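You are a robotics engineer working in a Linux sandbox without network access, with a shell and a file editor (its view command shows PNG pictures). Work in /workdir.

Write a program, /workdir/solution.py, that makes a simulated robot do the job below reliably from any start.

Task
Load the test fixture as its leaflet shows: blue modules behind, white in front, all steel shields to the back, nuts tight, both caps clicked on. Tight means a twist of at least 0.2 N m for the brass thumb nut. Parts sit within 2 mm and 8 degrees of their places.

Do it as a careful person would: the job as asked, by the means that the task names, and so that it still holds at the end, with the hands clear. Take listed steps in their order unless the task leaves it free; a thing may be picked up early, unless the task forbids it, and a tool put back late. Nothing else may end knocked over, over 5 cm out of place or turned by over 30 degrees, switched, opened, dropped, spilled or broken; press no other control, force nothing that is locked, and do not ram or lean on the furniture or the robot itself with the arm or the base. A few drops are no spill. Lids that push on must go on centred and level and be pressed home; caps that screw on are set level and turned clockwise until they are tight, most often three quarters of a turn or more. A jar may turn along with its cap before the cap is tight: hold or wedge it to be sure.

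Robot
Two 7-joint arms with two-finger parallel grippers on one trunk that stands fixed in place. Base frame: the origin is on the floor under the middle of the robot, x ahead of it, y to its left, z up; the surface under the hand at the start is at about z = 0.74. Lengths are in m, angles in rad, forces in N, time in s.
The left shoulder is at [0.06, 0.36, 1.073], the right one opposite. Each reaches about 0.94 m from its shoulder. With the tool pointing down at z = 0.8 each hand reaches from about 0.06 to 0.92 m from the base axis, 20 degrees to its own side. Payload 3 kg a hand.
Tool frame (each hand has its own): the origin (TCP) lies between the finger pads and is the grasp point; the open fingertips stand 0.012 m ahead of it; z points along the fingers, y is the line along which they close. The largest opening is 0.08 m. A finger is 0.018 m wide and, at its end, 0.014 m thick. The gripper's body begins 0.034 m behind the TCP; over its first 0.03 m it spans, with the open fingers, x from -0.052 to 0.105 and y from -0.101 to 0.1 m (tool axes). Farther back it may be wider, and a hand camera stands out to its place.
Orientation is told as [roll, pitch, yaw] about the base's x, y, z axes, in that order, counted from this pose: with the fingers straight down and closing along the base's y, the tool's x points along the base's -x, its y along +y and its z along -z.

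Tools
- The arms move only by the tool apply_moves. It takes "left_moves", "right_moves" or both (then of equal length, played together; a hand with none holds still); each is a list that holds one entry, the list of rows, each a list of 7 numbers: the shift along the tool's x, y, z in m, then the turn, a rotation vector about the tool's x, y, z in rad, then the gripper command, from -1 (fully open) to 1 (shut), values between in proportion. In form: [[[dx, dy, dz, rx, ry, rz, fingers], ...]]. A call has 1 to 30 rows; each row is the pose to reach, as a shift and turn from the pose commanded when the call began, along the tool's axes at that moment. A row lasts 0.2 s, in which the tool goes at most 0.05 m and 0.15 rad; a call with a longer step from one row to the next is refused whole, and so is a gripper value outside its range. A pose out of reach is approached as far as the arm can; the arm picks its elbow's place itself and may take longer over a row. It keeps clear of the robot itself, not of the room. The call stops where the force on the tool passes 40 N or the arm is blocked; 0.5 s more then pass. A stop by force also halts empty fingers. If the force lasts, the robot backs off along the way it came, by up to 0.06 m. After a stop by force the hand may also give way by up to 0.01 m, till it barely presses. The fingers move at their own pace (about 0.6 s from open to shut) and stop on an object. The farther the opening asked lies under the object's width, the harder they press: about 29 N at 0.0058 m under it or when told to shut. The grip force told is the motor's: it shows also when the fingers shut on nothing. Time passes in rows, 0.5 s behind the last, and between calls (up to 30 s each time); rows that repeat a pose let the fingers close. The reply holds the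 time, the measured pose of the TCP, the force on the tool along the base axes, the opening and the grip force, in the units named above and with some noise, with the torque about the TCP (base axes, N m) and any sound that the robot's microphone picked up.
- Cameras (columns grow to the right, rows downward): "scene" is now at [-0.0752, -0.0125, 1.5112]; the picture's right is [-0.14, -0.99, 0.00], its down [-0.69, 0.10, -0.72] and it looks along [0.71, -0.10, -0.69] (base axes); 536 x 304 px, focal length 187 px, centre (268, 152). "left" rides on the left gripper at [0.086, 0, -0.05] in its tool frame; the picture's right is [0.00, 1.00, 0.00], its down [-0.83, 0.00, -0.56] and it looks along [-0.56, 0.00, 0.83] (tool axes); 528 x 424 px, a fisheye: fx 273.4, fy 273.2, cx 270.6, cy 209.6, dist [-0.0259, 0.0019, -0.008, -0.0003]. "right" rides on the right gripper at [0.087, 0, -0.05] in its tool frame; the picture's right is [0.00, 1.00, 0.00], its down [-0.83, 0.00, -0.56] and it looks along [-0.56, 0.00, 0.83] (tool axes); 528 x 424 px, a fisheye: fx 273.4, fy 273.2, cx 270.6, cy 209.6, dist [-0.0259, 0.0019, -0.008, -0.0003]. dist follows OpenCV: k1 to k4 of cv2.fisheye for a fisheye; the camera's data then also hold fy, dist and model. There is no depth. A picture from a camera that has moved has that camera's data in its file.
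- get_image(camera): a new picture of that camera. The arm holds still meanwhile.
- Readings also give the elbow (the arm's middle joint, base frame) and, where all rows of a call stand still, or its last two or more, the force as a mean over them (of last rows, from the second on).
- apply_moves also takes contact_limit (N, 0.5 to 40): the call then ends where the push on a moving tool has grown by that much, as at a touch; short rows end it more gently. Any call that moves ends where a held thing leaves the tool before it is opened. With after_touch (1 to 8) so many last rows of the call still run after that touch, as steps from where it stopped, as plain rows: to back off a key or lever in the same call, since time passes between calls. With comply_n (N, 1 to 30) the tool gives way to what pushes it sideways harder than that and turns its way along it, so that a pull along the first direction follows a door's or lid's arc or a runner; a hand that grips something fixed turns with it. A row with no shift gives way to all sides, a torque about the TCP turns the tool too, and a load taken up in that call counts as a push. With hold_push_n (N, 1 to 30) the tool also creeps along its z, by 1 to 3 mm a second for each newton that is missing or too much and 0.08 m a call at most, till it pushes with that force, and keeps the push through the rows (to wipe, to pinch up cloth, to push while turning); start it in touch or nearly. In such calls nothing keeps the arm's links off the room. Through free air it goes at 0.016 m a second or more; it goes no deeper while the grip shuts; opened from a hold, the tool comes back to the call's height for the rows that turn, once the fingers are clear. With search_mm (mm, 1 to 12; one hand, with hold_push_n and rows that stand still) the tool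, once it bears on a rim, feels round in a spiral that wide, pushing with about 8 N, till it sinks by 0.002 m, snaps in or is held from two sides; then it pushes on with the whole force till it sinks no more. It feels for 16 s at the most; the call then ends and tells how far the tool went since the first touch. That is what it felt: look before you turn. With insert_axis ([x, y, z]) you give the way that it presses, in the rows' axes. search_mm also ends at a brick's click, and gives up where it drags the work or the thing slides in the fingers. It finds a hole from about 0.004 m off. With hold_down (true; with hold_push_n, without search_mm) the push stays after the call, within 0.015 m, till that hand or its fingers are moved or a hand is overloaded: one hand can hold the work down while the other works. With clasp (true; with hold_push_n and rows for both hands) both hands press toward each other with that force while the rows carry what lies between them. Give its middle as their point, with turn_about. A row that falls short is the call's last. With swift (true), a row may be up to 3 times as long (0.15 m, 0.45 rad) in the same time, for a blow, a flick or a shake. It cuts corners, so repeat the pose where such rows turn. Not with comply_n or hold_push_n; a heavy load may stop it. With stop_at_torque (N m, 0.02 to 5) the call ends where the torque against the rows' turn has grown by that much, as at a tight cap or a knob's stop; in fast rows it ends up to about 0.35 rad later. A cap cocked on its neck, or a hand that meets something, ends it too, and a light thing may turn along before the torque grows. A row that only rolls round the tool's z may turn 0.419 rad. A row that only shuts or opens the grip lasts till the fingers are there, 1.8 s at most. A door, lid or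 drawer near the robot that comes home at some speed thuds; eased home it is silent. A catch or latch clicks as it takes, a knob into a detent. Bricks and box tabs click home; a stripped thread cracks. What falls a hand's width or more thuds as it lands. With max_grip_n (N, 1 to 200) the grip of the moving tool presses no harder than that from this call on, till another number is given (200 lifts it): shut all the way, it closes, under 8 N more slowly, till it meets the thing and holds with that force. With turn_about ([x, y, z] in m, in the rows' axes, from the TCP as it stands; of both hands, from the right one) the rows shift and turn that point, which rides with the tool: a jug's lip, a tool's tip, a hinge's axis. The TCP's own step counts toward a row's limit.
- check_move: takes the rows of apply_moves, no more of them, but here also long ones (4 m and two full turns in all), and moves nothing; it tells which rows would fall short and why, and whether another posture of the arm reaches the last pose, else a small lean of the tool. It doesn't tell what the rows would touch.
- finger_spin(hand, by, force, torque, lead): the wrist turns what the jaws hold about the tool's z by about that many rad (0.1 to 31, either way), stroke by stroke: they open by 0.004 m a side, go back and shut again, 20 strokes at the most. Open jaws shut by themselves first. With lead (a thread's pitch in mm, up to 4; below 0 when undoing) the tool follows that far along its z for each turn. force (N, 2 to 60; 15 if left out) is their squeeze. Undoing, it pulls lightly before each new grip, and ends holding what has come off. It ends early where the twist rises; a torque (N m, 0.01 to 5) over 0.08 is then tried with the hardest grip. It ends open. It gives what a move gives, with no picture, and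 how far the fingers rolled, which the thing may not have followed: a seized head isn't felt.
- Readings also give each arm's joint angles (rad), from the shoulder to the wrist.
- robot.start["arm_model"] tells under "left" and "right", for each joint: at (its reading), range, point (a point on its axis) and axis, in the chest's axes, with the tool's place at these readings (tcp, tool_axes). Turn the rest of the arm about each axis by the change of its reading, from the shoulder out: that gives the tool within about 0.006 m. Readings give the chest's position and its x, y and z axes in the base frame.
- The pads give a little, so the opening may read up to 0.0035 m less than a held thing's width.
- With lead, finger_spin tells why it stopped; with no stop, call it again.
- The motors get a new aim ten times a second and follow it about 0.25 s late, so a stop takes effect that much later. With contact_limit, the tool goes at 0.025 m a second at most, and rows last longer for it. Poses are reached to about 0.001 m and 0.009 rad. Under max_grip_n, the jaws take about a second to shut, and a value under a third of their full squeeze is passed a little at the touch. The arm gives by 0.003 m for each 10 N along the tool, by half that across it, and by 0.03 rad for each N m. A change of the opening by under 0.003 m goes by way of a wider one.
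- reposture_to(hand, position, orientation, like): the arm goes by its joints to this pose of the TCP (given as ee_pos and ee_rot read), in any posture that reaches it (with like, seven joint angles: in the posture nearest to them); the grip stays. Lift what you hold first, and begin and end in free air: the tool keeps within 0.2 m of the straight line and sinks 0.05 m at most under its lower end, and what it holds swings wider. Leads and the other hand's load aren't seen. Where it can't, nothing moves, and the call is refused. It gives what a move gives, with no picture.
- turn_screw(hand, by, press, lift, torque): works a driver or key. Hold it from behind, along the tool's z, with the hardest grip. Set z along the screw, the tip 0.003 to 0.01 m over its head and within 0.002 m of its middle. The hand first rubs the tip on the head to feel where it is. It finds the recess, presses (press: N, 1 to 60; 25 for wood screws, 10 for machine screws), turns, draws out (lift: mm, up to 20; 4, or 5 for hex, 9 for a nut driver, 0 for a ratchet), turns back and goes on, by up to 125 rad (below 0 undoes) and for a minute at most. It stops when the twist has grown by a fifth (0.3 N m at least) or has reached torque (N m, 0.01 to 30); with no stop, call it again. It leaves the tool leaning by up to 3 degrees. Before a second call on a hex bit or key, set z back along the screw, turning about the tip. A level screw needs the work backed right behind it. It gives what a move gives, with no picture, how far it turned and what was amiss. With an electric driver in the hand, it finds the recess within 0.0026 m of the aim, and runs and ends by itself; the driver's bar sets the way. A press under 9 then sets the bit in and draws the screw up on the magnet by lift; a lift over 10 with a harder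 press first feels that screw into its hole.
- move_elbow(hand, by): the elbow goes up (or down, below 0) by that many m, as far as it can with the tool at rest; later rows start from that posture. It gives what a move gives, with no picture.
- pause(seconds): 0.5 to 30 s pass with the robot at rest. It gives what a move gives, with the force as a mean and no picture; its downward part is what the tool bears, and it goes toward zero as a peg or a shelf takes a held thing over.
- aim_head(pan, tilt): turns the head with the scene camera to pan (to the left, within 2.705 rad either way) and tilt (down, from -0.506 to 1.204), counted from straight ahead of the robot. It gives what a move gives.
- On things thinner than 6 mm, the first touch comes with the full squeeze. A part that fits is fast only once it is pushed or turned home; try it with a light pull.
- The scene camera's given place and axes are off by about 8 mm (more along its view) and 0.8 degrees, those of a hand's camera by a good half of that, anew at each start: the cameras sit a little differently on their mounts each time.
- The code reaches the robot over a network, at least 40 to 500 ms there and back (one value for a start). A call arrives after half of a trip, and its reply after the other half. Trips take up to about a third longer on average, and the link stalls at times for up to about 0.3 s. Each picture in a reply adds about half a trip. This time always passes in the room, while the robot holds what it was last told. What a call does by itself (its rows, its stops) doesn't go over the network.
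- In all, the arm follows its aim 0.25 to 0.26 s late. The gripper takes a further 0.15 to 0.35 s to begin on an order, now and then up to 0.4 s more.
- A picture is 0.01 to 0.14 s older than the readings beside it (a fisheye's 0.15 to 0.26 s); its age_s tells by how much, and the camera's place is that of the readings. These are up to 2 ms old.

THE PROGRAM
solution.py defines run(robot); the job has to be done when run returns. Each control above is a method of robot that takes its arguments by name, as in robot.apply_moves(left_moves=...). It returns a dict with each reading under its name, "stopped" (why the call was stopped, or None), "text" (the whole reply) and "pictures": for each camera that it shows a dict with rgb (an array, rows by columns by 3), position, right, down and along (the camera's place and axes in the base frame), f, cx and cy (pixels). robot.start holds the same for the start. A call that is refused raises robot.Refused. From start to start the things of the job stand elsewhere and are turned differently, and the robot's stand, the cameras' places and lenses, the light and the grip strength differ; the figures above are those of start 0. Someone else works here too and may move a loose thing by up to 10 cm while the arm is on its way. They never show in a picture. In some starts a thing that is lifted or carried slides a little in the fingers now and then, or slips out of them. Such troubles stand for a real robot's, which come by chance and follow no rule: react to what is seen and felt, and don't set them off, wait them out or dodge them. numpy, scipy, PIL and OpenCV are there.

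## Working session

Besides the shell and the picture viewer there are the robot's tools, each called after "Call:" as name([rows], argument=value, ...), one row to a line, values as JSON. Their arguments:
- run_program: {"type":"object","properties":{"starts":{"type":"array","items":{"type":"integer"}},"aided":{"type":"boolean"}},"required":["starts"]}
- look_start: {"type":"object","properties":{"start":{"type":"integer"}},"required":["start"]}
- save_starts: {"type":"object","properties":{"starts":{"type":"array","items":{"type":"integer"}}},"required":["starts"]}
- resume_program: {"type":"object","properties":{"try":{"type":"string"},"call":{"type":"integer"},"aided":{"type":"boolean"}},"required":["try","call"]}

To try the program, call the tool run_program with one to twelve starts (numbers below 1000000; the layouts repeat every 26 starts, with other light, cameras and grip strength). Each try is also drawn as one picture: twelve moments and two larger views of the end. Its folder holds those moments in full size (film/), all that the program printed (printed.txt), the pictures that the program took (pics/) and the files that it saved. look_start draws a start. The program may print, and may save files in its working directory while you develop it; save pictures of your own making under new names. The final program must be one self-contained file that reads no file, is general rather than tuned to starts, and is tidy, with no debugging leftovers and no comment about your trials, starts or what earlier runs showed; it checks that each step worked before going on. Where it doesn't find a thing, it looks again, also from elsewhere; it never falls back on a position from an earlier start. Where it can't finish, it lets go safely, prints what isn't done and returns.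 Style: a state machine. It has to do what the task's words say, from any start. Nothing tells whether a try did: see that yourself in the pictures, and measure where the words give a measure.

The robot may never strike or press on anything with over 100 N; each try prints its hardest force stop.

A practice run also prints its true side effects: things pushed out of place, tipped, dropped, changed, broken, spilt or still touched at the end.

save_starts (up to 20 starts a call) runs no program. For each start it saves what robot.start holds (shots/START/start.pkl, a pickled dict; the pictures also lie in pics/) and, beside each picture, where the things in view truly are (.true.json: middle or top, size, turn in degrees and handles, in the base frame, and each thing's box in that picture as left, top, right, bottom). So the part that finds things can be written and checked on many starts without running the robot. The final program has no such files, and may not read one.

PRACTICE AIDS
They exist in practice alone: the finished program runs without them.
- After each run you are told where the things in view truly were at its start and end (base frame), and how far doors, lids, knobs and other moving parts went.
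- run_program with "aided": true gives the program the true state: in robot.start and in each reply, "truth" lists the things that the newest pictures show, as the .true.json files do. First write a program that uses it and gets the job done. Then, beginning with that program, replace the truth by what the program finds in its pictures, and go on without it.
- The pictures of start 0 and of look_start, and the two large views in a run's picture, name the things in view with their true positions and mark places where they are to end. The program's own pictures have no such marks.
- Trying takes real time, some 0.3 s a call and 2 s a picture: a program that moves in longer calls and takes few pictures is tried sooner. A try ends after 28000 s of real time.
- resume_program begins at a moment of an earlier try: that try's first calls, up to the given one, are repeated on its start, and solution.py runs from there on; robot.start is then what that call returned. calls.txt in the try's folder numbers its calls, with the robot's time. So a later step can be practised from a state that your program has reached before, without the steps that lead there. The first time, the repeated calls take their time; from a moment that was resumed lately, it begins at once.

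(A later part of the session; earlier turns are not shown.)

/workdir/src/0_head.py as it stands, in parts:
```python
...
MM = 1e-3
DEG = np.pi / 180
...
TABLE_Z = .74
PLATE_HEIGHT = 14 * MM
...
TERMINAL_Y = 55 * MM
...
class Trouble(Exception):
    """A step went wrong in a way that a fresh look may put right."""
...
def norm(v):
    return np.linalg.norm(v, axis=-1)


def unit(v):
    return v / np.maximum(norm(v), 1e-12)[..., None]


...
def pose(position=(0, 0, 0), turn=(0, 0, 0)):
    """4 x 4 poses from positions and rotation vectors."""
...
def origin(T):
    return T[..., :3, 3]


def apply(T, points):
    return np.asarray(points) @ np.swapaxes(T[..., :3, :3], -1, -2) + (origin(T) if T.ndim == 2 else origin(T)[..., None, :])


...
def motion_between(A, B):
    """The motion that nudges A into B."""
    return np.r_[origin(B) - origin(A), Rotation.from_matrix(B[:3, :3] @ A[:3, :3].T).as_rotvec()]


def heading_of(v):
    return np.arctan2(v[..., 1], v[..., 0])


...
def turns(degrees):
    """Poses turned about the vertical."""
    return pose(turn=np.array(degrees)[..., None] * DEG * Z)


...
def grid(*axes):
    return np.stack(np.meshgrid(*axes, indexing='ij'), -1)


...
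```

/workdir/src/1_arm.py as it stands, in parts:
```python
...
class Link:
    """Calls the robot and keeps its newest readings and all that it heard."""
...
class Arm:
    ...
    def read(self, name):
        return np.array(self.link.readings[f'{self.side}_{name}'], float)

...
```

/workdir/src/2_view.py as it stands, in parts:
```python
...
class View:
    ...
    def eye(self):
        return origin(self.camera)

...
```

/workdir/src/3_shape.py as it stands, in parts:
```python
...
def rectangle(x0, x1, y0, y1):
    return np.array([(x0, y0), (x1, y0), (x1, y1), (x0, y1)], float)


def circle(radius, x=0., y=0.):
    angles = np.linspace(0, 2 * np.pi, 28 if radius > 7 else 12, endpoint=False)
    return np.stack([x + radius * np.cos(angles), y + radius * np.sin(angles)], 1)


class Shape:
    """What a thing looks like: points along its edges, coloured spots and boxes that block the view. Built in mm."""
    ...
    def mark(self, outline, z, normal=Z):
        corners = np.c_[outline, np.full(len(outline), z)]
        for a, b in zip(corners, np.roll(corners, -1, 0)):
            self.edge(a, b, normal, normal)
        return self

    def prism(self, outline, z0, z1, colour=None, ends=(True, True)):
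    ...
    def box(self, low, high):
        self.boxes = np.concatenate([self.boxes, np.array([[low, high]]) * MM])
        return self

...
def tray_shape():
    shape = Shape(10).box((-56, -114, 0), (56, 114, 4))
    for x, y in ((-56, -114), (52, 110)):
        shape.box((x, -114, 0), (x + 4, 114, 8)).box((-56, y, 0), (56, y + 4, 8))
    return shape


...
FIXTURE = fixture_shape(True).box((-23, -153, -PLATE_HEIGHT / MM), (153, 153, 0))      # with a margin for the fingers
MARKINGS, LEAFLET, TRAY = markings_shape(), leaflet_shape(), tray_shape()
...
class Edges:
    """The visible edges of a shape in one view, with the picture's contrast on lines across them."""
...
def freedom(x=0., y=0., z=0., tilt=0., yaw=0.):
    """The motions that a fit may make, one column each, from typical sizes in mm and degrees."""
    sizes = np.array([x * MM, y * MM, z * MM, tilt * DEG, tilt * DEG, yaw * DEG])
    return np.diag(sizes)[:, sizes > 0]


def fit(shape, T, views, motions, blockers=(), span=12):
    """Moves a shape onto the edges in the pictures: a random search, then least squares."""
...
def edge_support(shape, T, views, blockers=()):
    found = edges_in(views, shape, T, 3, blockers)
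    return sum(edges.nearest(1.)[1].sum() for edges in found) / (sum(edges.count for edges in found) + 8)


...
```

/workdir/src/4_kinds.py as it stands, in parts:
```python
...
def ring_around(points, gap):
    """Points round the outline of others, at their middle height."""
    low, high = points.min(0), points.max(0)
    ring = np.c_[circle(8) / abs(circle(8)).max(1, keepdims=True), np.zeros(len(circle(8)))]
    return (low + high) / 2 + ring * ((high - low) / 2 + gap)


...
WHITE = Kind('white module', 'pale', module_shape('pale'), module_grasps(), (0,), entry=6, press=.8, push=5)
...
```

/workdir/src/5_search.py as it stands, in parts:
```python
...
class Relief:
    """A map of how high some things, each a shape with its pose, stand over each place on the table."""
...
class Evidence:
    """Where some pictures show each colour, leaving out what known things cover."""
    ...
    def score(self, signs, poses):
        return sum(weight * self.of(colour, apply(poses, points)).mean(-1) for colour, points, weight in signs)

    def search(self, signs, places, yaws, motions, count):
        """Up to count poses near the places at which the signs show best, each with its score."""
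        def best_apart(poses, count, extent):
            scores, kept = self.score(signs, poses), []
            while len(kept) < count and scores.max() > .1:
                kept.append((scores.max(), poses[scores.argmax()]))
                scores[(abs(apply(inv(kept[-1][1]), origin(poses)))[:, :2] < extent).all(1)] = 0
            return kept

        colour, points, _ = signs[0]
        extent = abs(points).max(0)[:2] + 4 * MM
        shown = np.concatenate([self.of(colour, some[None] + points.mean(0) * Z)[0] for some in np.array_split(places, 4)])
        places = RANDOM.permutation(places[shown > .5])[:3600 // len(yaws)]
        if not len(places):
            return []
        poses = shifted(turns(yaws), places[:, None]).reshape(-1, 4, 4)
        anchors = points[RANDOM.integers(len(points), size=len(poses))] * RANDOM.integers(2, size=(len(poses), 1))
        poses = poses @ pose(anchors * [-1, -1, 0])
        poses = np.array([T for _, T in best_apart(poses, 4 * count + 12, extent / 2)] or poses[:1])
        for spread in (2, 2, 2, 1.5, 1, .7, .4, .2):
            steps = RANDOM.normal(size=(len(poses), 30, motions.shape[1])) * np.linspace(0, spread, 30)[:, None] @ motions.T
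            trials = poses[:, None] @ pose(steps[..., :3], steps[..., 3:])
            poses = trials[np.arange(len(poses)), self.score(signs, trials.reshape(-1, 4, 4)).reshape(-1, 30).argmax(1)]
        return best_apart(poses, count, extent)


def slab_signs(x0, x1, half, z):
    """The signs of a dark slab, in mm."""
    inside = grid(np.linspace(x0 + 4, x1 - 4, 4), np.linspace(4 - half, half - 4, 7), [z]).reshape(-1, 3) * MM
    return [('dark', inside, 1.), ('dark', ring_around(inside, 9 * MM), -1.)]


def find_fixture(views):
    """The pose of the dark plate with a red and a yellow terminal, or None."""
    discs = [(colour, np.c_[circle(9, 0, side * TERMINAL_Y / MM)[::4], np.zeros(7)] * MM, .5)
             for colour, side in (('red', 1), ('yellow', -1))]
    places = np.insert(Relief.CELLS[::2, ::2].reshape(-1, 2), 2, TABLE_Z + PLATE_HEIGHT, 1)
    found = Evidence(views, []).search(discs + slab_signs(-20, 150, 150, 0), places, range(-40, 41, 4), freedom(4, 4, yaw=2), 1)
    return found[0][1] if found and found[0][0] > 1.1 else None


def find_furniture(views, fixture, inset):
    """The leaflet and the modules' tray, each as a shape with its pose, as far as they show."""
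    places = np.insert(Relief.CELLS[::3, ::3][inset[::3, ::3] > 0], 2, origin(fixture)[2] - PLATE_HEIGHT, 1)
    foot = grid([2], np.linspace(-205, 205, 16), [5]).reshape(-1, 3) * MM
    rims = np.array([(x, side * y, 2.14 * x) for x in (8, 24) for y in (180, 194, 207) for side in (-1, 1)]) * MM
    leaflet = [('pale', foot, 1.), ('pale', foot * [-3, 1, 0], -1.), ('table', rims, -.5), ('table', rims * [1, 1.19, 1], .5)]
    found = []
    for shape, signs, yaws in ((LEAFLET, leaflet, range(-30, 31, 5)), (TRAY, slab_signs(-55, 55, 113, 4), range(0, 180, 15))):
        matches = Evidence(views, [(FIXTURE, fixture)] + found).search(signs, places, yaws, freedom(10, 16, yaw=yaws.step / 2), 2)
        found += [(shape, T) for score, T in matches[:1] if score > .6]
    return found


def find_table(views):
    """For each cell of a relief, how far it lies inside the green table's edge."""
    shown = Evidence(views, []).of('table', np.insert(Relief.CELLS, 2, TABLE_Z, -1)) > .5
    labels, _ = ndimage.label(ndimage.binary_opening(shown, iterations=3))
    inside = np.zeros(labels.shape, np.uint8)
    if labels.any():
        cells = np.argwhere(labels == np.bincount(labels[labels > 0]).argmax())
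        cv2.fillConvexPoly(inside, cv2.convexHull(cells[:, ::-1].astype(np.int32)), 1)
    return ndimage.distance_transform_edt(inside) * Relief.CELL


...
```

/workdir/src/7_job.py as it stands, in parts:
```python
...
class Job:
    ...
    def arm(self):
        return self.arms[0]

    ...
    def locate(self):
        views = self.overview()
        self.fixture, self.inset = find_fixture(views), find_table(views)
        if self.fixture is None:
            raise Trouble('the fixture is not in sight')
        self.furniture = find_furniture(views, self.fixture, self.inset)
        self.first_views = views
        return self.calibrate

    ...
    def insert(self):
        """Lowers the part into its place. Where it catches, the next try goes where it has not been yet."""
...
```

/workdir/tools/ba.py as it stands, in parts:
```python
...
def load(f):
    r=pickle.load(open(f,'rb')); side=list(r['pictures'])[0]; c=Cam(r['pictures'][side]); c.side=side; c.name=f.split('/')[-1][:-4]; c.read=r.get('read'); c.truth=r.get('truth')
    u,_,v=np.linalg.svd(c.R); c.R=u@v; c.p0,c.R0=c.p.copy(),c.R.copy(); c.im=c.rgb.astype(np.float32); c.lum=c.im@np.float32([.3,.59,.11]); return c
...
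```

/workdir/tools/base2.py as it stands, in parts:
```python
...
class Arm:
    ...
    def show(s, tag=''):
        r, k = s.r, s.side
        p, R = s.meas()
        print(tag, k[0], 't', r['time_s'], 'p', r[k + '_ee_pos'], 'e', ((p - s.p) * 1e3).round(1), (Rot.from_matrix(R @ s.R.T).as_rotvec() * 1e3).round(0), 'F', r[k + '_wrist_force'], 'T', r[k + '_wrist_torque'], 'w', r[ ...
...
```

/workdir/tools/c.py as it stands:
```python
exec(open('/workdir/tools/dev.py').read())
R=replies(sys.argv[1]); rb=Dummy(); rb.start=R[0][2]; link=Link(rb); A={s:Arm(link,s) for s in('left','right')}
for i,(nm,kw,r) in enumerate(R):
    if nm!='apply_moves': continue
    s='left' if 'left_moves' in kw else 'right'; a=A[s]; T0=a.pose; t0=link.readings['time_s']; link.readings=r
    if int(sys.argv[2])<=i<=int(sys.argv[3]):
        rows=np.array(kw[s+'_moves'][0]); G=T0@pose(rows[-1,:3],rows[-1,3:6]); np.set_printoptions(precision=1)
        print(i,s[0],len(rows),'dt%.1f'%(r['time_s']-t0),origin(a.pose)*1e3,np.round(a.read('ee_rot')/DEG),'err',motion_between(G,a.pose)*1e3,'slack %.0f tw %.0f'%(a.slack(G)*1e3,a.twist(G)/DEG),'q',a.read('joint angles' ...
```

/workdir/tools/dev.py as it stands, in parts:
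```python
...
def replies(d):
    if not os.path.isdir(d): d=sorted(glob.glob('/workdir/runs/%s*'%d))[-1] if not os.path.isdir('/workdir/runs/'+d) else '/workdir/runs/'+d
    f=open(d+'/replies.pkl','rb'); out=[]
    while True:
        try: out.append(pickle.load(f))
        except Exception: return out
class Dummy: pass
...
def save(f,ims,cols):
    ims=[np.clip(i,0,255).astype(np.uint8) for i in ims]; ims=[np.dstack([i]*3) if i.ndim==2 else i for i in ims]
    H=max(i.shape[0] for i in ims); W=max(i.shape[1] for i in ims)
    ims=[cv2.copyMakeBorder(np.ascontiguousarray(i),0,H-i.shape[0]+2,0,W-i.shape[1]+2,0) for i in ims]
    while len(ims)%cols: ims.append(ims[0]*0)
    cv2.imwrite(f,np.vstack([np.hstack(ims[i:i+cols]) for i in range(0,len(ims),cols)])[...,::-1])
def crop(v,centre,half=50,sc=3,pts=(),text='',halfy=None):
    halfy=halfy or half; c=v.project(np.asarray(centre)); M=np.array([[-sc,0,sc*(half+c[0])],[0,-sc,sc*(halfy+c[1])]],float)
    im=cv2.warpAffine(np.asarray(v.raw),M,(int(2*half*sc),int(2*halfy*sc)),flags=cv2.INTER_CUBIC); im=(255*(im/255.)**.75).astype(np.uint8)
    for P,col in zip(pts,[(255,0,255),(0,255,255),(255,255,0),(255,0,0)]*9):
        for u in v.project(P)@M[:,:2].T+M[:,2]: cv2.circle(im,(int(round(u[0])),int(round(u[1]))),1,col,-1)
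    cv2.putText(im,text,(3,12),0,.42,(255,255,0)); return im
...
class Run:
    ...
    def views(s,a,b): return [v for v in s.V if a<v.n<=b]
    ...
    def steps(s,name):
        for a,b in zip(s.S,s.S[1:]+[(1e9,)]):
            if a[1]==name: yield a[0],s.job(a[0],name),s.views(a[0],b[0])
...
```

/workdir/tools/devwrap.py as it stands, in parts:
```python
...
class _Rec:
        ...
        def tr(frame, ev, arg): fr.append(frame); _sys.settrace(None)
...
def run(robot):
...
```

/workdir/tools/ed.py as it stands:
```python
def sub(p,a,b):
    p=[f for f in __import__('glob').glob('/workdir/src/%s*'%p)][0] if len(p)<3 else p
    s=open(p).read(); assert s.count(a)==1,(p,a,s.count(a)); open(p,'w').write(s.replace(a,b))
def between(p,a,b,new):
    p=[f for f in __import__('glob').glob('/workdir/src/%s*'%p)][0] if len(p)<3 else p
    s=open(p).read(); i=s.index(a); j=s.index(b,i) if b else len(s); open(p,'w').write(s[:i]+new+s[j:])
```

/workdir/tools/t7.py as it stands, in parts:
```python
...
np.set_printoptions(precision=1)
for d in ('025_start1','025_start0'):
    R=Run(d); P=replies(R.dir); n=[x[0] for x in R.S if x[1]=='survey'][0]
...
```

View /workdir/view/a.png

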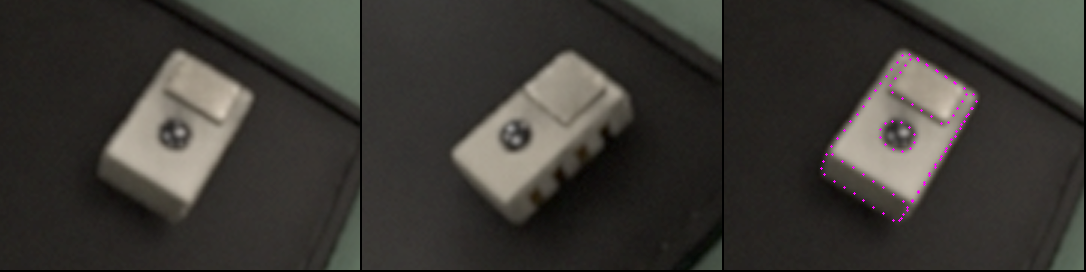

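```bash
cd /workdir; cat > /tmp/q.py <<'E'
exec(open('/workdir/tools/dev.py').read())
rows=[]
for d in ['025_start0','025_start1','030_start4','030_start9','030_start11','030_start2','030_start3','030_start6','030_start8']:
    R=replies(d); rb=Dummy(); rb.start=R[0][2]; link=Link(rb); A={s:Arm(link,s) for s in('left','right')}; prev={}
    for i,(nm,kw,r) in enumerate(R):
        if nm!='apply_moves': continue
        s='left' if 'left_moves' in kw else 'right'; a=A[s]; link.readings=r; T=a.pose; q=a.read('joint angles'); e=a.read('elbow')-a.shoulder
        z=T[:3,2]; w=origin(T)-a.HAND_LENGTH*z-a.shoulder; w=w-a.WRIST_OFFSET*unit(w-(w@z)*z); D=norm(w)
        q2=np.pi/2-np.arcsin(w[2]/D)-np.arccos(np.clip((.3266**2+D*D-.3928**2)/(2*.3266*D),-1,1))-.2554
        u=unit(w); n=unit(np.cross(Z,u)); sw=np.arctan2(e@n,e@np.cross(u,n))
        rows.append((d,i,s,origin(T),q,q2,sw*a.sign))
        fl=abs(q[0])>1.57 and q2>.1
        if fl!=prev.get(s,(False,))[0]: print(d,i,s,'flip' if fl else 'back',(prev[s][1]*1e3).round(),'q2n %.2f'%prev[s][3],prev[s][2][:3],'->',(origin(T)*1e3).round(),q[:3],'q2n %.2f'%q2)
        prev[s]=(fl,origin(T),q,q2)
pickle.dump(rows,open('/tmp/q.pkl','wb'))
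ok=[r for r in rows if abs(r[4][0])<1.57]
for lo,hi in ((-.3,0),(0,.1),(.1,.2),(.2,.3),(.3,.5),(.5,.8),(.8,1.1),(1.1,2)):
    L=[r for r in ok if lo<r[5]<=hi]
    if L: print(lo,hi,len(L),'q3 pct',np.percentile([abs(r[4][2]) for r in L],[50,95,100]),'swivel',np.percentile([r[6] for r in L],[0,5,50,95,100]))
E
python3 /tmp/q.py | cut -c1-170 | head -50; python3 - <<'E'
import json,glob
for s in (0,3,9,11):
    for f in glob.glob('/workdir/shots/%d/**/*scene.true.json'%s,recursive=True):
        d=json.load(open(f)); d=d if isinstance(d,list) else d.get('things',d)
        print([t for t in d if 'tray' in t['name']])
E
```

```text
030_start4 229 right flip [ 501. -560. 1000.] q2n -0.09 [-2.27  0.32  1.87] -> [668.  86. 805.] [-2.   -1.04  2.56] q2n 0.94
030_start4 247 right back [803.  13. 836.] q2n 1.04 [-2.19 -1.24  2.35] -> [ 501. -561. 1000.] [-1.84 -0.49  1.36] q2n -0.10
030_start4 286 right flip [ 501. -561. 1000.] q2n -0.10 [-1.84 -0.49  1.36] -> [678. 124. 782.] [-2.1  -1.2   2.47] q2n 1.06
030_start4 303 right back [ 795. -172.  817.] q2n 0.99 [-2.32 -1.29  2.12] -> [ 498. -559. 1000.] [-1.91 -0.7   1.38] q2n -0.10
030_start4 321 right flip [ 498. -559. 1000.] q2n -0.10 [-1.91 -0.7   1.38] -> [680. 123. 781.] [-2.07 -1.23  2.4 ] q2n 1.06
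030_start4 336 right back [ 783. -134.  818.] q2n 0.88 [-2.11 -1.28  2.08] -> [ 499. -562.  999.] [-1.93 -0.71  1.4 ] q2n -0.10
030_start4 354 right flip [ 499. -562.  999.] q2n -0.10 [-1.93 -0.71  1.4 ] -> [678. 122. 781.] [-2.06 -1.23  2.4 ] q2n 1.05
030_start4 369 right back [783.  -7. 822.] q2n 1.06 [-2.12 -1.39  2.06] -> [ 500. -560. 1000.] [-1.92 -0.7   1.39] q2n -0.10
030_start4 412 right flip [ 500. -560. 1000.] q2n -0.10 [-1.92 -0.7   1.39] -> [ 865. -170.  822.] [-2.42 -1.28  2.28] q2n 1.06
030_start4 655 right back [733.  -4. 876.] q2n 0.90 [-2.08 -1.22  2.08] -> [ 500. -561.  999.] [-1.93 -0.71  1.4 ] q2n -0.10
030_start4 661 right flip [ 500. -561.  999.] q2n -0.10 [-1.93 -0.71  1.4 ] -> [683. 184. 782.] [-1.99 -1.39  2.27] q2n 1.18
030_start4 775 right back [592. 223. 802.] q2n 1.02 [-1.71 -1.37  2.07] -> [ 501. -560. 1001.] [-1.96 -0.83  1.4 ] q2n -0.10
030_start4 927 right flip [ 501. -560. 1001.] q2n -0.10 [-1.96 -0.83  1.4 ] -> [649. 262. 781.] [-1.94 -1.53  2.15] q2n 1.30
030_start4 1027 right back [ 761. -126.  847.] q2n 0.86 [-2.19 -1.16  2.15] -> [ 499. -560. 1001.] [-2.02 -1.06  1.37] q2n -0.10
030_start4 1163 right flip [ 500. -560. 1001.] q2n -0.10 [-2.02 -1.06  1.37] -> [648.  70. 785.] [-1.8  -1.36  2.02] q2n 0.94
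030_start4 1222 right back [ 776. -171.  826.] q2n 0.90 [-2.28 -1.19  2.19] -> [ 500. -560. 1000.] [-2.03 -1.1   1.37] q2n -0.10
030_start9 231 right flip [ 499. -559. 1001.] q2n -0.11 [-1.51 -0.22  1.06] -> [679. 224. 780.] [-2.01 -1.41  2.43] q2n 1.27
030_start9 246 right back [866. -55. 820.] q2n 1.23 [-2.46 -1.37  2.42] -> [ 499. -559. 1000.] [-1.8  -0.45  1.33] q2n -0.10
030_start9 285 right flip [ 499. -559. 1000.] q2n -0.10 [-1.8  -0.45  1.33] -> [642.  22. 779.] [-2.06 -0.96  2.5 ] q2n 0.81
030_start9 324 right back [795. -82. 817.] q2n 1.12 [-2.34 -1.37  2.15] -> [ 500. -560. 1000.] [-1.91 -0.66  1.39] q2n -0.10
030_start9 342 right flip [ 500. -560. 1000.] q2n -0.10 [-1.91 -0.66  1.39] -> [644.  23. 780.] [-2.02 -0.99  2.44] q2n 0.82
030_start9 365 right back [783. -44. 819.] q2n 0.99 [-2.11 -1.33  2.09] -> [ 501. -561. 1000.] [-1.92 -0.69  1.4 ] q2n -0.10
030_start2 177 right flip [ 499. -559. 1000.] q2n -0.10 [-1.44 -0.19  1.  ] -> [679. 123. 780.] [-1.93 -1.23  2.4 ] q2n 1.03
030_start2 192 right back [ 842. -133.  822.] q2n 1.01 [-2.35 -1.19  2.42] -> [ 500. -560. 1000.] [-1.63 -0.26  1.18] q2n -0.10
030_start2 210 right flip [ 500. -560. 1000.] q2n -0.10 [-1.63 -0.26  1.18] -> [679. 124. 780.] [-1.84 -1.29  2.3 ] q2n 1.02
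030_start2 225 right back [820. -15. 822.] q2n 1.08 [-2.27 -1.27  2.37] -> [ 500. -560.  999.] [-1.84 -0.49  1.36] q2n -0.10
030_start2 243 right flip [ 500. -560.  999.] q2n -0.10 [-1.84 -0.49  1.36] -> [629. -39. 851.] [-1.89 -0.7   2.46] q2n 0.54
030_start2 250 right back [650. 203. 792.] q2n 1.22 [-2.04 -1.33  2.48] -> [ 519. -461.  984.] [-1.66 -0.69  1.38] q2n -0.12
030_start2 269 right flip [ 501. -560. 1000.] q2n -0.10 [-1.92 -0.7   1.4 ] -> [629. -39. 852.] [-1.73 -0.83  2.28] q2n 0.54
030_start2 286 right back [820.  24. 821.] q2n 1.16 [-2.25 -1.36  2.29] -> [ 500. -560. 1000.] [-1.85 -0.53  1.36] q2n -0.10
030_start2 287 left flip [500. 560. 999.] q2n -0.10 [ 0.85 -0.31 -1.26] -> [821. 325. 803.] [ 2.59 -1.17 -2.32] q2n 0.93
030_start2 513 left back [841. 356. 790.] q2n 0.96 [ 2.34 -1.44 -2.02] -> [ 498.  560. 1000.] [ 1.09 -0.83 -1.39] q2n -0.11
030_start3 324 left flip [502. 560. 998.] q2n -0.09 [ 1.51  0.24 -1.96] -> [831. 305. 802.] [ 2.77 -1.27 -2.31] q2n 1.08
030_start3 340 left back [694. 145. 796.] q2n 0.75 [ 2.56 -1.34 -1.92] -> [ 499.  562. 1001.] [ 1.19 -1.16 -1.35] q2n -0.10
030_start3 359 left flip [ 499.  562. 1001.] q2n -0.10 [ 1.19 -1.16 -1.35] -> [830. 344. 802.] [ 2.6  -1.47 -1.92] q2n 1.07
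030_start3 587 left back [818. 290. 793.] q2n 0.91 [ 2.36 -1.48 -1.94] -> [499. 558. 999.] [ 1.18 -1.1  -1.36] q2n -0.10
030_start6 261 left flip [ 500.  560. 1000.] q2n -0.10 [ 1.48  0.28 -1.93] -> [822. 336. 804.] [ 2.58 -1.16 -2.33] q2n 0.93
030_start6 505 left back [713. 228. 787.] q2n 0.72 [ 2.27 -1.39 -1.93] -> [ 499.  559. 1000.] [ 1.19 -1.14 -1.36] q2n -0.10
030_start8 257 left flip [ 499.  559. 1000.] q2n -0.10 [ 1.53  0.26 -1.97] -> [840. 422. 800.] [ 2.66 -1.31 -2.31] q2n 1.14
030_start8 460 left back [710. 224. 786.] q2n 0.72 [ 2.37 -1.38 -1.9 ] -> [498. 561. 999.] [ 1.22 -1.29 -1.33] q2n -0.10
-0.3 0 226 q3 pct [0.31 1.35 1.97] swivel [-0.43 -0.17  0.02  0.19  1.34]
0.2 0.3 44 q3 pct [0.21 0.51 0.62] swivel [-0.19 -0.14  0.    0.17  0.17]
0.3 0.5 60 q3 pct [0.28 0.77 1.04] swivel [-0.7  -0.5   0.01  0.27  0.48]
0.5 0.8 424 q3 pct [0.24 0.66 0.96] swivel [-0.79 -0.59 -0.04  0.35  0.74]
0.8 1.1 2195 q3 pct [0.26 0.62 0.89] swivel [-0.95 -0.54  0.13  0.56  0.87]
1.1 2 1490 q3 pct [0.31 0.76 1.  ] swivel [-1.15 -0.7   0.    0.71  0.97]
[]
[]
[]
[]
```

```bash
cd /workdir; ls shots | head -40 | tr '\n' ' '; ls shots/3 shots/3/pics; grep -h -o '{[^{]*tray[^}]*}' -r shots/3 shots/11 --include=*.true.json | head -4 | cut -c1-400; cat > /tmp/a.py <<'E'
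exec(open('/workdir/tools/dev.py').read())
ims=[]
for d in ['030_start3','030_start9','030_start11','030_start16']:
    f=open('/workdir/runs/%s/replies.pkl'%d,'rb'); r=pickle.load(f)[2]; ims.append(np.asarray(r['pictures']['scene']['rgb']))
    print([t for t in r.get('truth',[]) if 'tray' in t['name']])
save('view/a.png',ims,2)
E
python3 /tmp/a.py
```

```text
0 1 10 11 12 13 14 15 16 17 18 19 2 20 21 22 23 24 25 3 4 5 6 7 8 9 shots/3:
pics
start.pkl

shots/3/pics:
000_left.json
000_left.png
000_left.true.json
000_right.json
000_right.png
000_right.true.json
000_scene.json
000_scene.png
000_scene.true.json
[]
[]
[]
[]
```

View /workdir/view/a.png

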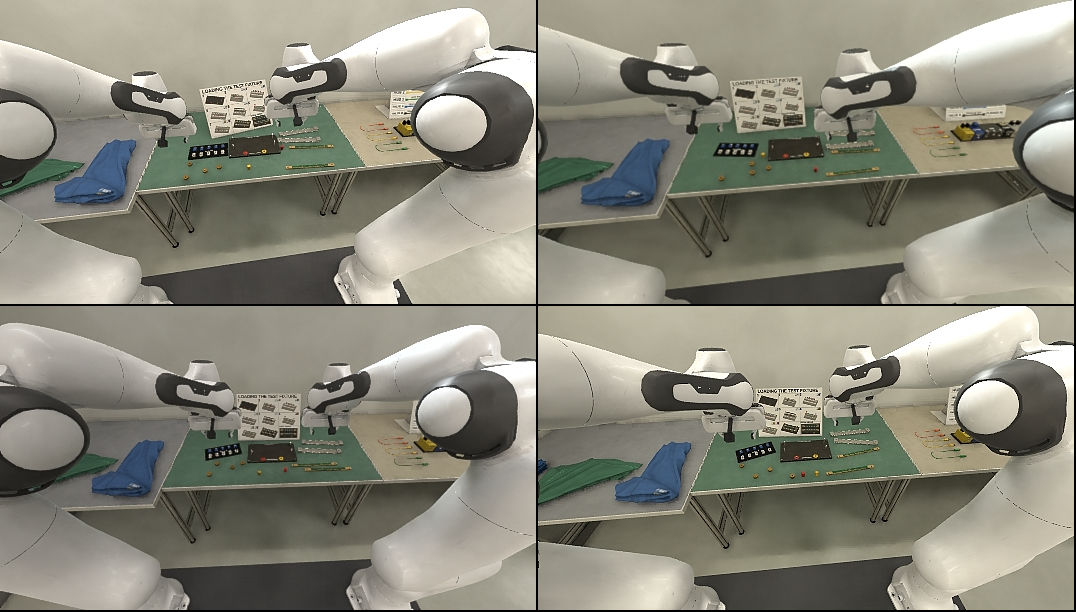

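```bash
cd /workdir; cat > /tmp/a.py <<'E'
exec(open('/workdir/tools/dev.py').read())
r=Run('030_start4'); names=set()
for v in r.V:
    for t in v.truth or []: names.add(t['name'])
print(names)
n,j,V=[x for x in r.steps('inspect') if x[1].part.kind is WHITE][-1]
T=[T for s,T in j.furniture if s is TRAY][0]; print(origin(T),heading_of(T[:3,0])/DEG)
sh=Shape(6).prism(rectangle(-54,54,-113,113),0,8)
ims=[]
for v in V:
    v.raw=np.clip((np.asarray(v.raw)/255.)**.6*300,0,255).astype(np.uint8)
    ims.append(crop(v,apply(j.part.pose,WHITE.middle),130,2.2,[apply(T,Edges(sh,T,v,3).points)][:0],halfy=90))
save('view/a.png',ims,2)
E
python3 /tmp/a.py
```

```text
{'blue t-shirt', 'contact bar', 'white sensor module', 'yellow coding cap', 'blue sensor module', 'brass thumb nut', 'fixture leaflet', 'nest bar', 'flat module tray', 'red coding cap'}
[0.8  0.24 0.74] -0.5048469065235894
```

View /workdir/view/a.png

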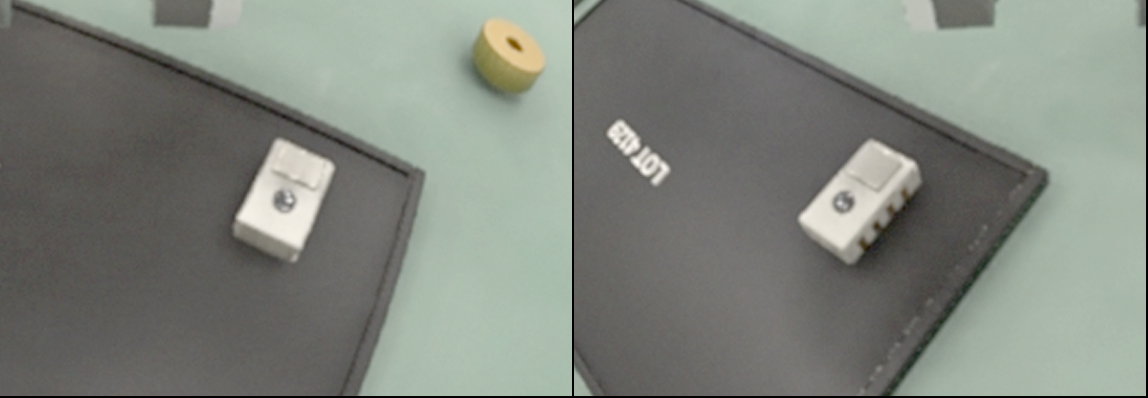

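```bash
cd /workdir; cat > /tmp/a.py <<'E'
exec(open('/workdir/tools/dev.py').read())
for d in sorted(glob.glob('runs/030*')+glob.glob('runs/025*')):
    R=replies(d); L=[(i,t) for i,(n,kw,r) in enumerate(R) for t in r.get('truth') or [] if 'tray' in t['name']]
    if L: print(d[5:],len(L),L[0][0],{k:L[0][1][k] for k in ('centre','size','yaw')},L[-1][0],L[-1][1]['centre'],L[-1][1]['yaw'])
    else: print(d,'none')
E
python3 /tmp/a.py; cat /tmp/tr2.py
```

```text
025_start0 185 42 {'centre': [0.821, 0.239, 0.743], 'size': [0.228, 0.112, 0.006], 'yaw': -99.0} 1735 [0.821, 0.239, 0.743] -99.0
025_start1 151 42 {'centre': [0.807, 0.298, 0.743], 'size': [0.228, 0.112, 0.006], 'yaw': -96.0} 1383 [0.807, 0.298, 0.743] -96.0
025_start2 26 41 {'centre': [0.805, 0.287, 0.743], 'size': [0.228, 0.112, 0.006], 'yaw': -95.0} 301 [0.805, 0.287, 0.743] -95.0
030_start11 87 47 {'centre': [0.827, 0.258, 0.743], 'size': [0.228, 0.112, 0.006], 'yaw': -76.0} 403 [0.825, 0.254, 0.743] -76.0
030_start16 7 42 {'centre': [0.822, 0.25, 0.743], 'size': [0.228, 0.112, 0.006], 'yaw': -72.0} 149 [0.822, 0.25, 0.743] -72.0
030_start2 268 41 {'centre': [0.805, 0.287, 0.743], 'size': [0.228, 0.112, 0.006], 'yaw': -95.0} 512 [0.805, 0.287, 0.743] -95.0
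030_start3 225 180 {'centre': [0.79, 0.218, 0.743], 'size': [0.228, 0.112, 0.006], 'yaw': -88.0} 586 [0.79, 0.218, 0.743] -88.0
030_start4 104 76 {'centre': [0.802, 0.239, 0.743], 'size': [0.228, 0.112, 0.006], 'yaw': -90.0} 932 [0.802, 0.239, 0.743] -90.0
030_start6 13 41 {'centre': [0.812, 0.297, 0.743], 'size': [0.228, 0.112, 0.006], 'yaw': -91.0} 115 [0.812, 0.297, 0.743] -91.0
030_start8 47 42 {'centre': [0.803, 0.291, 0.743], 'size': [0.228, 0.112, 0.006], 'yaw': -84.0} 244 [0.803, 0.291, 0.743] -84.0
030_start9 108 42 {'centre': [0.824, 0.274, 0.743], 'size': [0.228, 0.112, 0.006], 'yaw': -98.0} 366 [0.824, 0.274, 0.743] -98.0
exec(open('/workdir/tools/dev.py').read())
ims=[]
for d in ('030_start11','030_start16','030_start9','030_start3'):
    run=Run(d); n,j,V=next(run.steps('survey')); n2,j2,_=next(run.steps('choose'))
    tr=replies(d)[0][2]['truth']; M=np.array([t['centre'] for t in tr if 'module' in t['name']]); yaw=[t['yaw'] for t in tr if 'blue' in t['name']][0]+90
    T=pose([*M.mean(0)[:2],.74],yaw*DEG*Z); L=[f for f in j2.furniture if f[0] is LEAFLET]
    E=Evidence(V,[(FIXTURE,j.fixture)]+L); sg=slab_signs(-55,55,113,4)
    print(d,[E.score([s],T[None]) for s in sg],origin(L[0][1]),heading_of(L[0][1][:3,0])/DEG)
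    ims.append(E.of('dark',np.insert(Relief.CELLS,2,.744,-1))[::-1,::-1]*255)
    if d[-1]=='3':
        n,j,V=next(run.steps('locate')); V=run.V[:8]
        for s in('left','right'): run.A[s].balance=colour_balance([v for v in V if v.arm.side==s])
        E=Evidence(V,[]); discs = [(colour, np.c_[circle(9, 0, side * TERMINAL_Y / MM)[::4], np.zeros(7)] * MM, .5) for colour, side in (('red', 1), ('yellow', -1))]
        print([E.score([s],run.F[None]) for s in discs+slab_signs(-20,150,150,0)],[find_fixture(V) is not None for _ in range(6)])
        ims.append(np.dstack([E.of(c,np.insert(Relief.CELLS,2,.754,-1))[::-1,::-1]*255 for c in('red','yellow','dark')]))
save('view/a.png',[ims[0],ims[1],ims[2],ims[4]],2)
```

```bash
cd /workdir; cat > /tmp/e.py <<'E'
exec(open('/workdir/tools/ed.py').read())
between('3','def tray_shape','def module_shape','''def tray_shape():
    shape = Shape(6).prism(rectangle(-56, 56, -114, 114), 0, 4, ends=(True, False)).mark(rectangle(-56, 56, -114, 114), 6)
    for x, y in ((-56, -114), (53, 111)):
        shape.box((x, -114, 0), (x + 3, 114, 6)).box((-56, y, 0), (56, y + 3, 6))
    return shape


''')
E
python3 /tmp/e.py; ls runs | tr '\n' ' '; cat > /tmp/mk_tr.py <<'E'
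exec(open('/workdir/tools/dev.py').read())
out=[]
for d in sorted(glob.glob('runs/030*')+glob.glob('runs/025*')+glob.glob('runs/022*')+glob.glob('runs/023*')):
    try: run=Run(d[5:])
    except Exception as e: print(d,e); continue
    S=run.S; tr=[t for v in run.V for t in v.truth or [] if 'tray' in t['name']]
    if not tr: print(d,'no tray'); continue
    T=pose([*tr[0]['centre'][:2],.74],(tr[0]['yaw']+90)*DEG*Z)
    i=[k for k,s in enumerate(S) if s[1]=='survey'][0]; V=run.views(S[i][0],S[i+1][0])
    for v in run.V: v.raw=None
    out.append((d[5:],run.V[:8],V,run.F,T))
    for v in run.V[:8]+V: v.image=v.image.astype(np.float16); v.arm.link=None
pickle.dump(out,open('/tmp/tray.pkl','wb')); print(len(out))
E
python3 /tmp/mk_tr.py
```

```text
002_start1 004_start0 005_start0 006_start7 007_start0 008_start0 009_start0 010_start0 011_start0 012_start0 012_start1 012_start2 013_start1 014_start1 015_start1 016_start1 017_start1 018_start1 019_start1 020_start1 021_start0 022_start10 022_start16 022_start22 022_start5 022_start7 023_start10 024_start1 025_start0 025_start1 025_start2 026_start1 027_start1 028_start1 029_start1 030_start11 030_start16 030_start2 030_start3 030_start4 030_start6 030_start8 030_start9 runs/022_start10 [Errno 2] No such file or directory: '/workdir/runs/022_start10/states.pkl'
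runs/022_start16 [Errno 2] No such file or directory: '/workdir/runs/022_start16/states.pkl'
runs/022_start22 [Errno 2] No such file or directory: '/workdir/runs/022_start22/states.pkl'
runs/022_start5 [Errno 2] No such file or directory: '/workdir/runs/022_start5/states.pkl'
runs/022_start7 [Errno 2] No such file or directory: '/workdir/runs/022_start7/states.pkl'
runs/023_start10 [Errno 2] No such file or directory: '/workdir/runs/023_start10/states.pkl'
11
```

```bash
cd /workdir; cat > /tmp/tr3.py <<'E'
exec(open('/workdir/tools/dev.py').read())
D=pickle.load(open('/tmp/tray.pkl','rb'))
for d,V0,V,F,T in D:
    for v in V0+V: v.image=v.image.astype(np.float32)
    inset=find_table(V); fur=find_furniture(V,F,inset); L=[f for f in fur if f[0] is LEAFLET]
    places = np.insert(Relief.CELLS[::3, ::3][inset[::3, ::3] > 0], 2, origin(F)[2] - PLATE_HEIGHT, 1)
    E=Evidence(V,[(FIXTURE,F)]+L); sg=slab_signs(-56,56,114,4); o=[]; t=time.time()
    for _ in range(4):
        m=E.search(sg,places,range(0,180,15),freedom(10,16,yaw=7.5),2); s,U=m[0]; e=motion_between(T,max([U,U@turns(180)],key=lambda U:U[0,0]))
        o.append('%.2f(%.0f %.0f %.0f)'%(s,e[0]*1e3,e[1]*1e3,e[5]/DEG))
    print(d,len(L),'true %.2f'%E.score(sg,T[None])[0],*o,'%.1fs'%((time.time()-t)/4))
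E
python3 /tmp/tr3.py
```

```text
025_start0 1 true 0.72 0.79(-2 -2 -1) 0.79(-2 -1 -0) 0.79(-2 -1 -0) 0.51(-6 -31 1) 0.6s
025_start1 1 true 0.75 0.77(-1 1 -0) 0.75(-2 -3 -0) 0.77(-1 1 -0) 0.78(-1 0 -0) 0.6s
025_start2 1 true 0.74 0.79(-2 -0 -0) 0.80(-3 -0 -1) 0.79(-2 -0 -0) 0.79(-3 0 -0) 0.6s
030_start11 1 true 0.75 0.78(-2 1 -1) 0.78(-3 1 -1) 0.77(-1 -1 -1) 0.77(-2 0 -0) 0.6s
030_start16 1 true 0.73 0.75(-2 -1 -0) 0.75(-2 -1 -0) 0.76(-2 -1 -0) 0.75(-2 -1 0) 0.6s
030_start2 1 true 0.75 0.77(-1 -1 -1) 0.42(9 6 33) 0.81(-3 -1 -1) 0.81(-3 -0 -1) 0.6s
030_start3 1 true 0.65 0.69(-3 2 1) 0.74(-3 1 -1) 0.73(-1 1 -1) 0.73(-1 1 -1) 0.6s
030_start4 1 true 0.73 0.77(-3 -0 -1) 0.77(-3 -0 -0) 0.76(-2 -1 -0) 0.76(-2 -1 -1) 0.6s
030_start6 1 true 0.77 0.84(-3 -0 -0) 0.83(-3 0 -0) 0.83(-3 -2 -0) 0.58(-2 -29 1) 0.7s
030_start8 1 true 0.74 0.52(-3 27 -0) 0.75(-0 -1 0) 0.38(11 -9 -36) 0.75(-1 0 -0) 0.6s
030_start9 1 true 0.75 0.38(-22 -11 26) 0.77(-1 -0 1) 0.46(-7 -58 2) 0.79(-2 -1 1) 0.6s
```

```bash
cd /workdir; cat > /tmp/e.py <<'E'
exec(open('/workdir/tools/ed.py').read())
between('5','def slab_signs','def find_table','''def slab_signs(x0, x1, half, z):
    """The signs of a dark slab, in mm."""
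    inside = grid(np.linspace(x0 + 4, x1 - 4, 7), np.linspace(4 - half, half - 4, 14), [z]).reshape(-1, 3) * MM
    return [('dark', inside, 1.), ('dark', np.r_[ring_around(inside, 10 * MM), ring_around(inside, 20 * MM)], -1.)]


def find_fixture(views):
    """The pose of the dark plate with a red and a yellow terminal."""
    discs = [(colour, np.c_[circle(9, 0, side * TERMINAL_Y / MM)[::4], np.zeros(7)] * MM, .5)
             for colour, side in (('red', 1), ('yellow', -1))]
    places = np.insert(Relief.CELLS[::2, ::2].reshape(-1, 2), 2, TABLE_Z + PLATE_HEIGHT, 1)
    T = Evidence(views, []).find(discs + slab_signs(-20, 150, 150, 0), places, range(-40, 41, 4), 4, 1.)
    if T is None:
        raise Trouble('the fixture is not in sight')
    return T


def find_furniture(views, fixture, inset):
    """The leaflet and the modules' tray, each as a shape with its pose, as far as they show."""
    places = np.insert(Relief.CELLS[::3, ::3][inset[::3, ::3] > 0], 2, origin(fixture)[2] - PLATE_HEIGHT, 1)
    foot = grid([2], np.linspace(-205, 205, 16), [5]).reshape(-1, 3) * MM
    rims = np.array([(x, side * y, 2.14 * x) for x in (8, 24) for y in (180, 194, 207) for side in (-1, 1)]) * MM
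    signs = [('pale', foot, 1.), ('pale', foot * [-3, 1, 0], -1.), ('table', rims, -.5), ('table', rims * [1, 1.19, 1], .5)]
    leaflet = Evidence(views, [(FIXTURE, fixture)]).find(signs, places, range(-30, 31, 5), 12, .6)
    found = [] if leaflet is None else [(LEAFLET, leaflet)]
    tray = Evidence(views, [(FIXTURE, fixture)] + found).find(slab_signs(-56, 56, 114, 4), places, range(0, 180, 15), 12, .6)
    if tray is not None:
        found.append((TRAY, fit(TRAY, tray, views, freedom(4, 4, yaw=2), [(FIXTURE, fixture)], span=20)))
    return found


''')
sub('5','''        return best_apart(poses, count, extent)
''','''        return best_apart(poses, count, extent)

    def find(self, signs, places, yaws, stride, least):
        """The pose of a single thing, or None if no search gives it the least score."""
        for _ in range(4):
            for score, T in self.search(signs, places, yaws, freedom(stride, stride, yaw=yaws.step / 2), 2):
                if score > least:
                    return T
        return None
''')
sub('7','''        self.fixture, self.inset = find_fixture(views), find_table(views)
        if self.fixture is None:
            raise Trouble('the fixture is not in sight')
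''','''        self.fixture, self.inset = find_fixture(views), find_table(views)
''')
E
python3 /tmp/e.py; cat > /tmp/tr3.py <<'E'
exec(open('/workdir/tools/dev.py').read())
D=pickle.load(open('/tmp/tray.pkl','rb')); _s=Evidence.search; SC=[]
def s(*a):
    r=_s(*a); SC.append('%.2f'%r[0][0] if r else '-'); return r
Evidence.search=s
for d,V0,V,F,T in D:
    for v in V0+V: v.image=v.image.astype(np.float32)
    inset=find_table(V); o=[]; t=time.time(); SC.clear()
    for _ in range(3):
        fur=dict(find_furniture(V,F,inset)); U=fur[TRAY]; e=motion_between(T,max([U,U@turns(180)],key=lambda U:U[0,0]))
        o.append('(%.1f %.1f %.1f)'%(e[0]*1e3,e[1]*1e3,e[5]/DEG))
    print(d,*o,'sup %.2f'%edge_support(TRAY,U,V,[(FIXTURE,F)]),*SC,'%.1fs'%((time.time()-t)/3),end=' | '); SC.clear()
    for v in V0: v.arm.mount=np.eye(4)
    for _ in range(2):
        e=motion_between(F,find_fixture(V0)); print('(%.0f %.0f %.0f)'%(e[0]*1e3,e[1]*1e3,e[5]/DEG),end=' ')
    print(*SC)
E
python3 /tmp/tr3.py
```

```text
025_start0 (-0.7 -0.6 -0.3) (-0.7 -0.6 -0.4) (-0.7 -0.5 -0.3) sup 0.63 1.25 0.81 1.25 0.81 1.25 0.81 3.1s | (-2 0 -2) (-2 0 -2) 1.44 1.44
025_start1 (0.3 1.0 -0.1) (0.3 0.9 -0.1) (0.3 0.8 -0.0) sup 0.65 1.21 0.82 1.22 0.82 1.22 0.82 3.1s | (0 -1 0) (0 -1 -0) 1.62 1.62
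025_start2 (-0.9 -0.5 -0.4) (-1.1 -0.3 -0.3) (-0.9 -0.4 -0.4) sup 0.67 1.16 0.82 1.16 0.81 1.16 0.81 3.4s | (1 -1 -1) (1 -1 -1) 1.72 1.72
030_start11 (0.7 0.7 -0.4) (0.7 0.6 -0.4) (0.7 0.6 -0.4) sup 0.63 1.25 0.82 1.25 0.82 1.25 0.82 3.4s | (3 -1 -1) (3 -1 -1) 1.72 1.72
030_start16 (-0.7 0.5 -0.2) (-0.8 0.4 -0.3) (-0.8 0.4 -0.3) sup 0.61 1.29 0.78 1.29 0.78 1.29 0.78 3.2s | (-1 -0 -2) (-1 -0 -2) 1.49 1.49
030_start2 (-0.7 -0.3 -0.4) (-0.7 -0.3 -0.4) (-0.7 -0.4 -0.4) sup 0.69 1.15 0.82 1.16 0.82 1.16 0.82 3.1s | (1 -1 -1) (1 -1 -1) 1.72 1.72
030_start3 (-1.1 -1.2 -0.3) (-1.3 -1.3 -0.3) (-1.2 -1.2 -0.4) sup 0.70 1.27 0.77 1.28 0.77 1.28 0.77 3.3s | (7 -1 0) (7 -1 0) 1.26 1.26
030_start4 (-1.2 0.8 -0.4) (-1.3 0.8 -0.4) (-1.4 0.8 -0.3) sup 0.65 1.23 0.81 1.22 0.81 1.23 0.81 3.3s | (2 -1 0) (3 -1 0) 1.26 1.26
030_start6 (-0.3 -0.1 -0.1) (-0.3 -0.1 -0.1) (-0.3 -0.1 -0.1) sup 0.70 1.10 0.85 1.10 0.84 1.10 0.84 3.4s | (-5 1 0) (-5 1 0) 1.68 1.68
030_start8 (-0.5 0.2 -0.0) (-0.1 0.3 -0.0) (-0.6 0.4 0.1) sup 0.57 1.12 0.80 1.12 0.81 1.12 0.81 3.2s | (-0 -0 -0) (-1 -1 -0) 1.60 1.59
030_start9 (-0.3 -0.4 0.4) (-0.5 -0.3 0.4) (-0.6 -1.2 0.5) sup 0.60 1.16 0.81 1.16 0.81 1.16 0.81 3.4s | (-1 2 -1) (-1 2 -1) 1.55 1.55
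```

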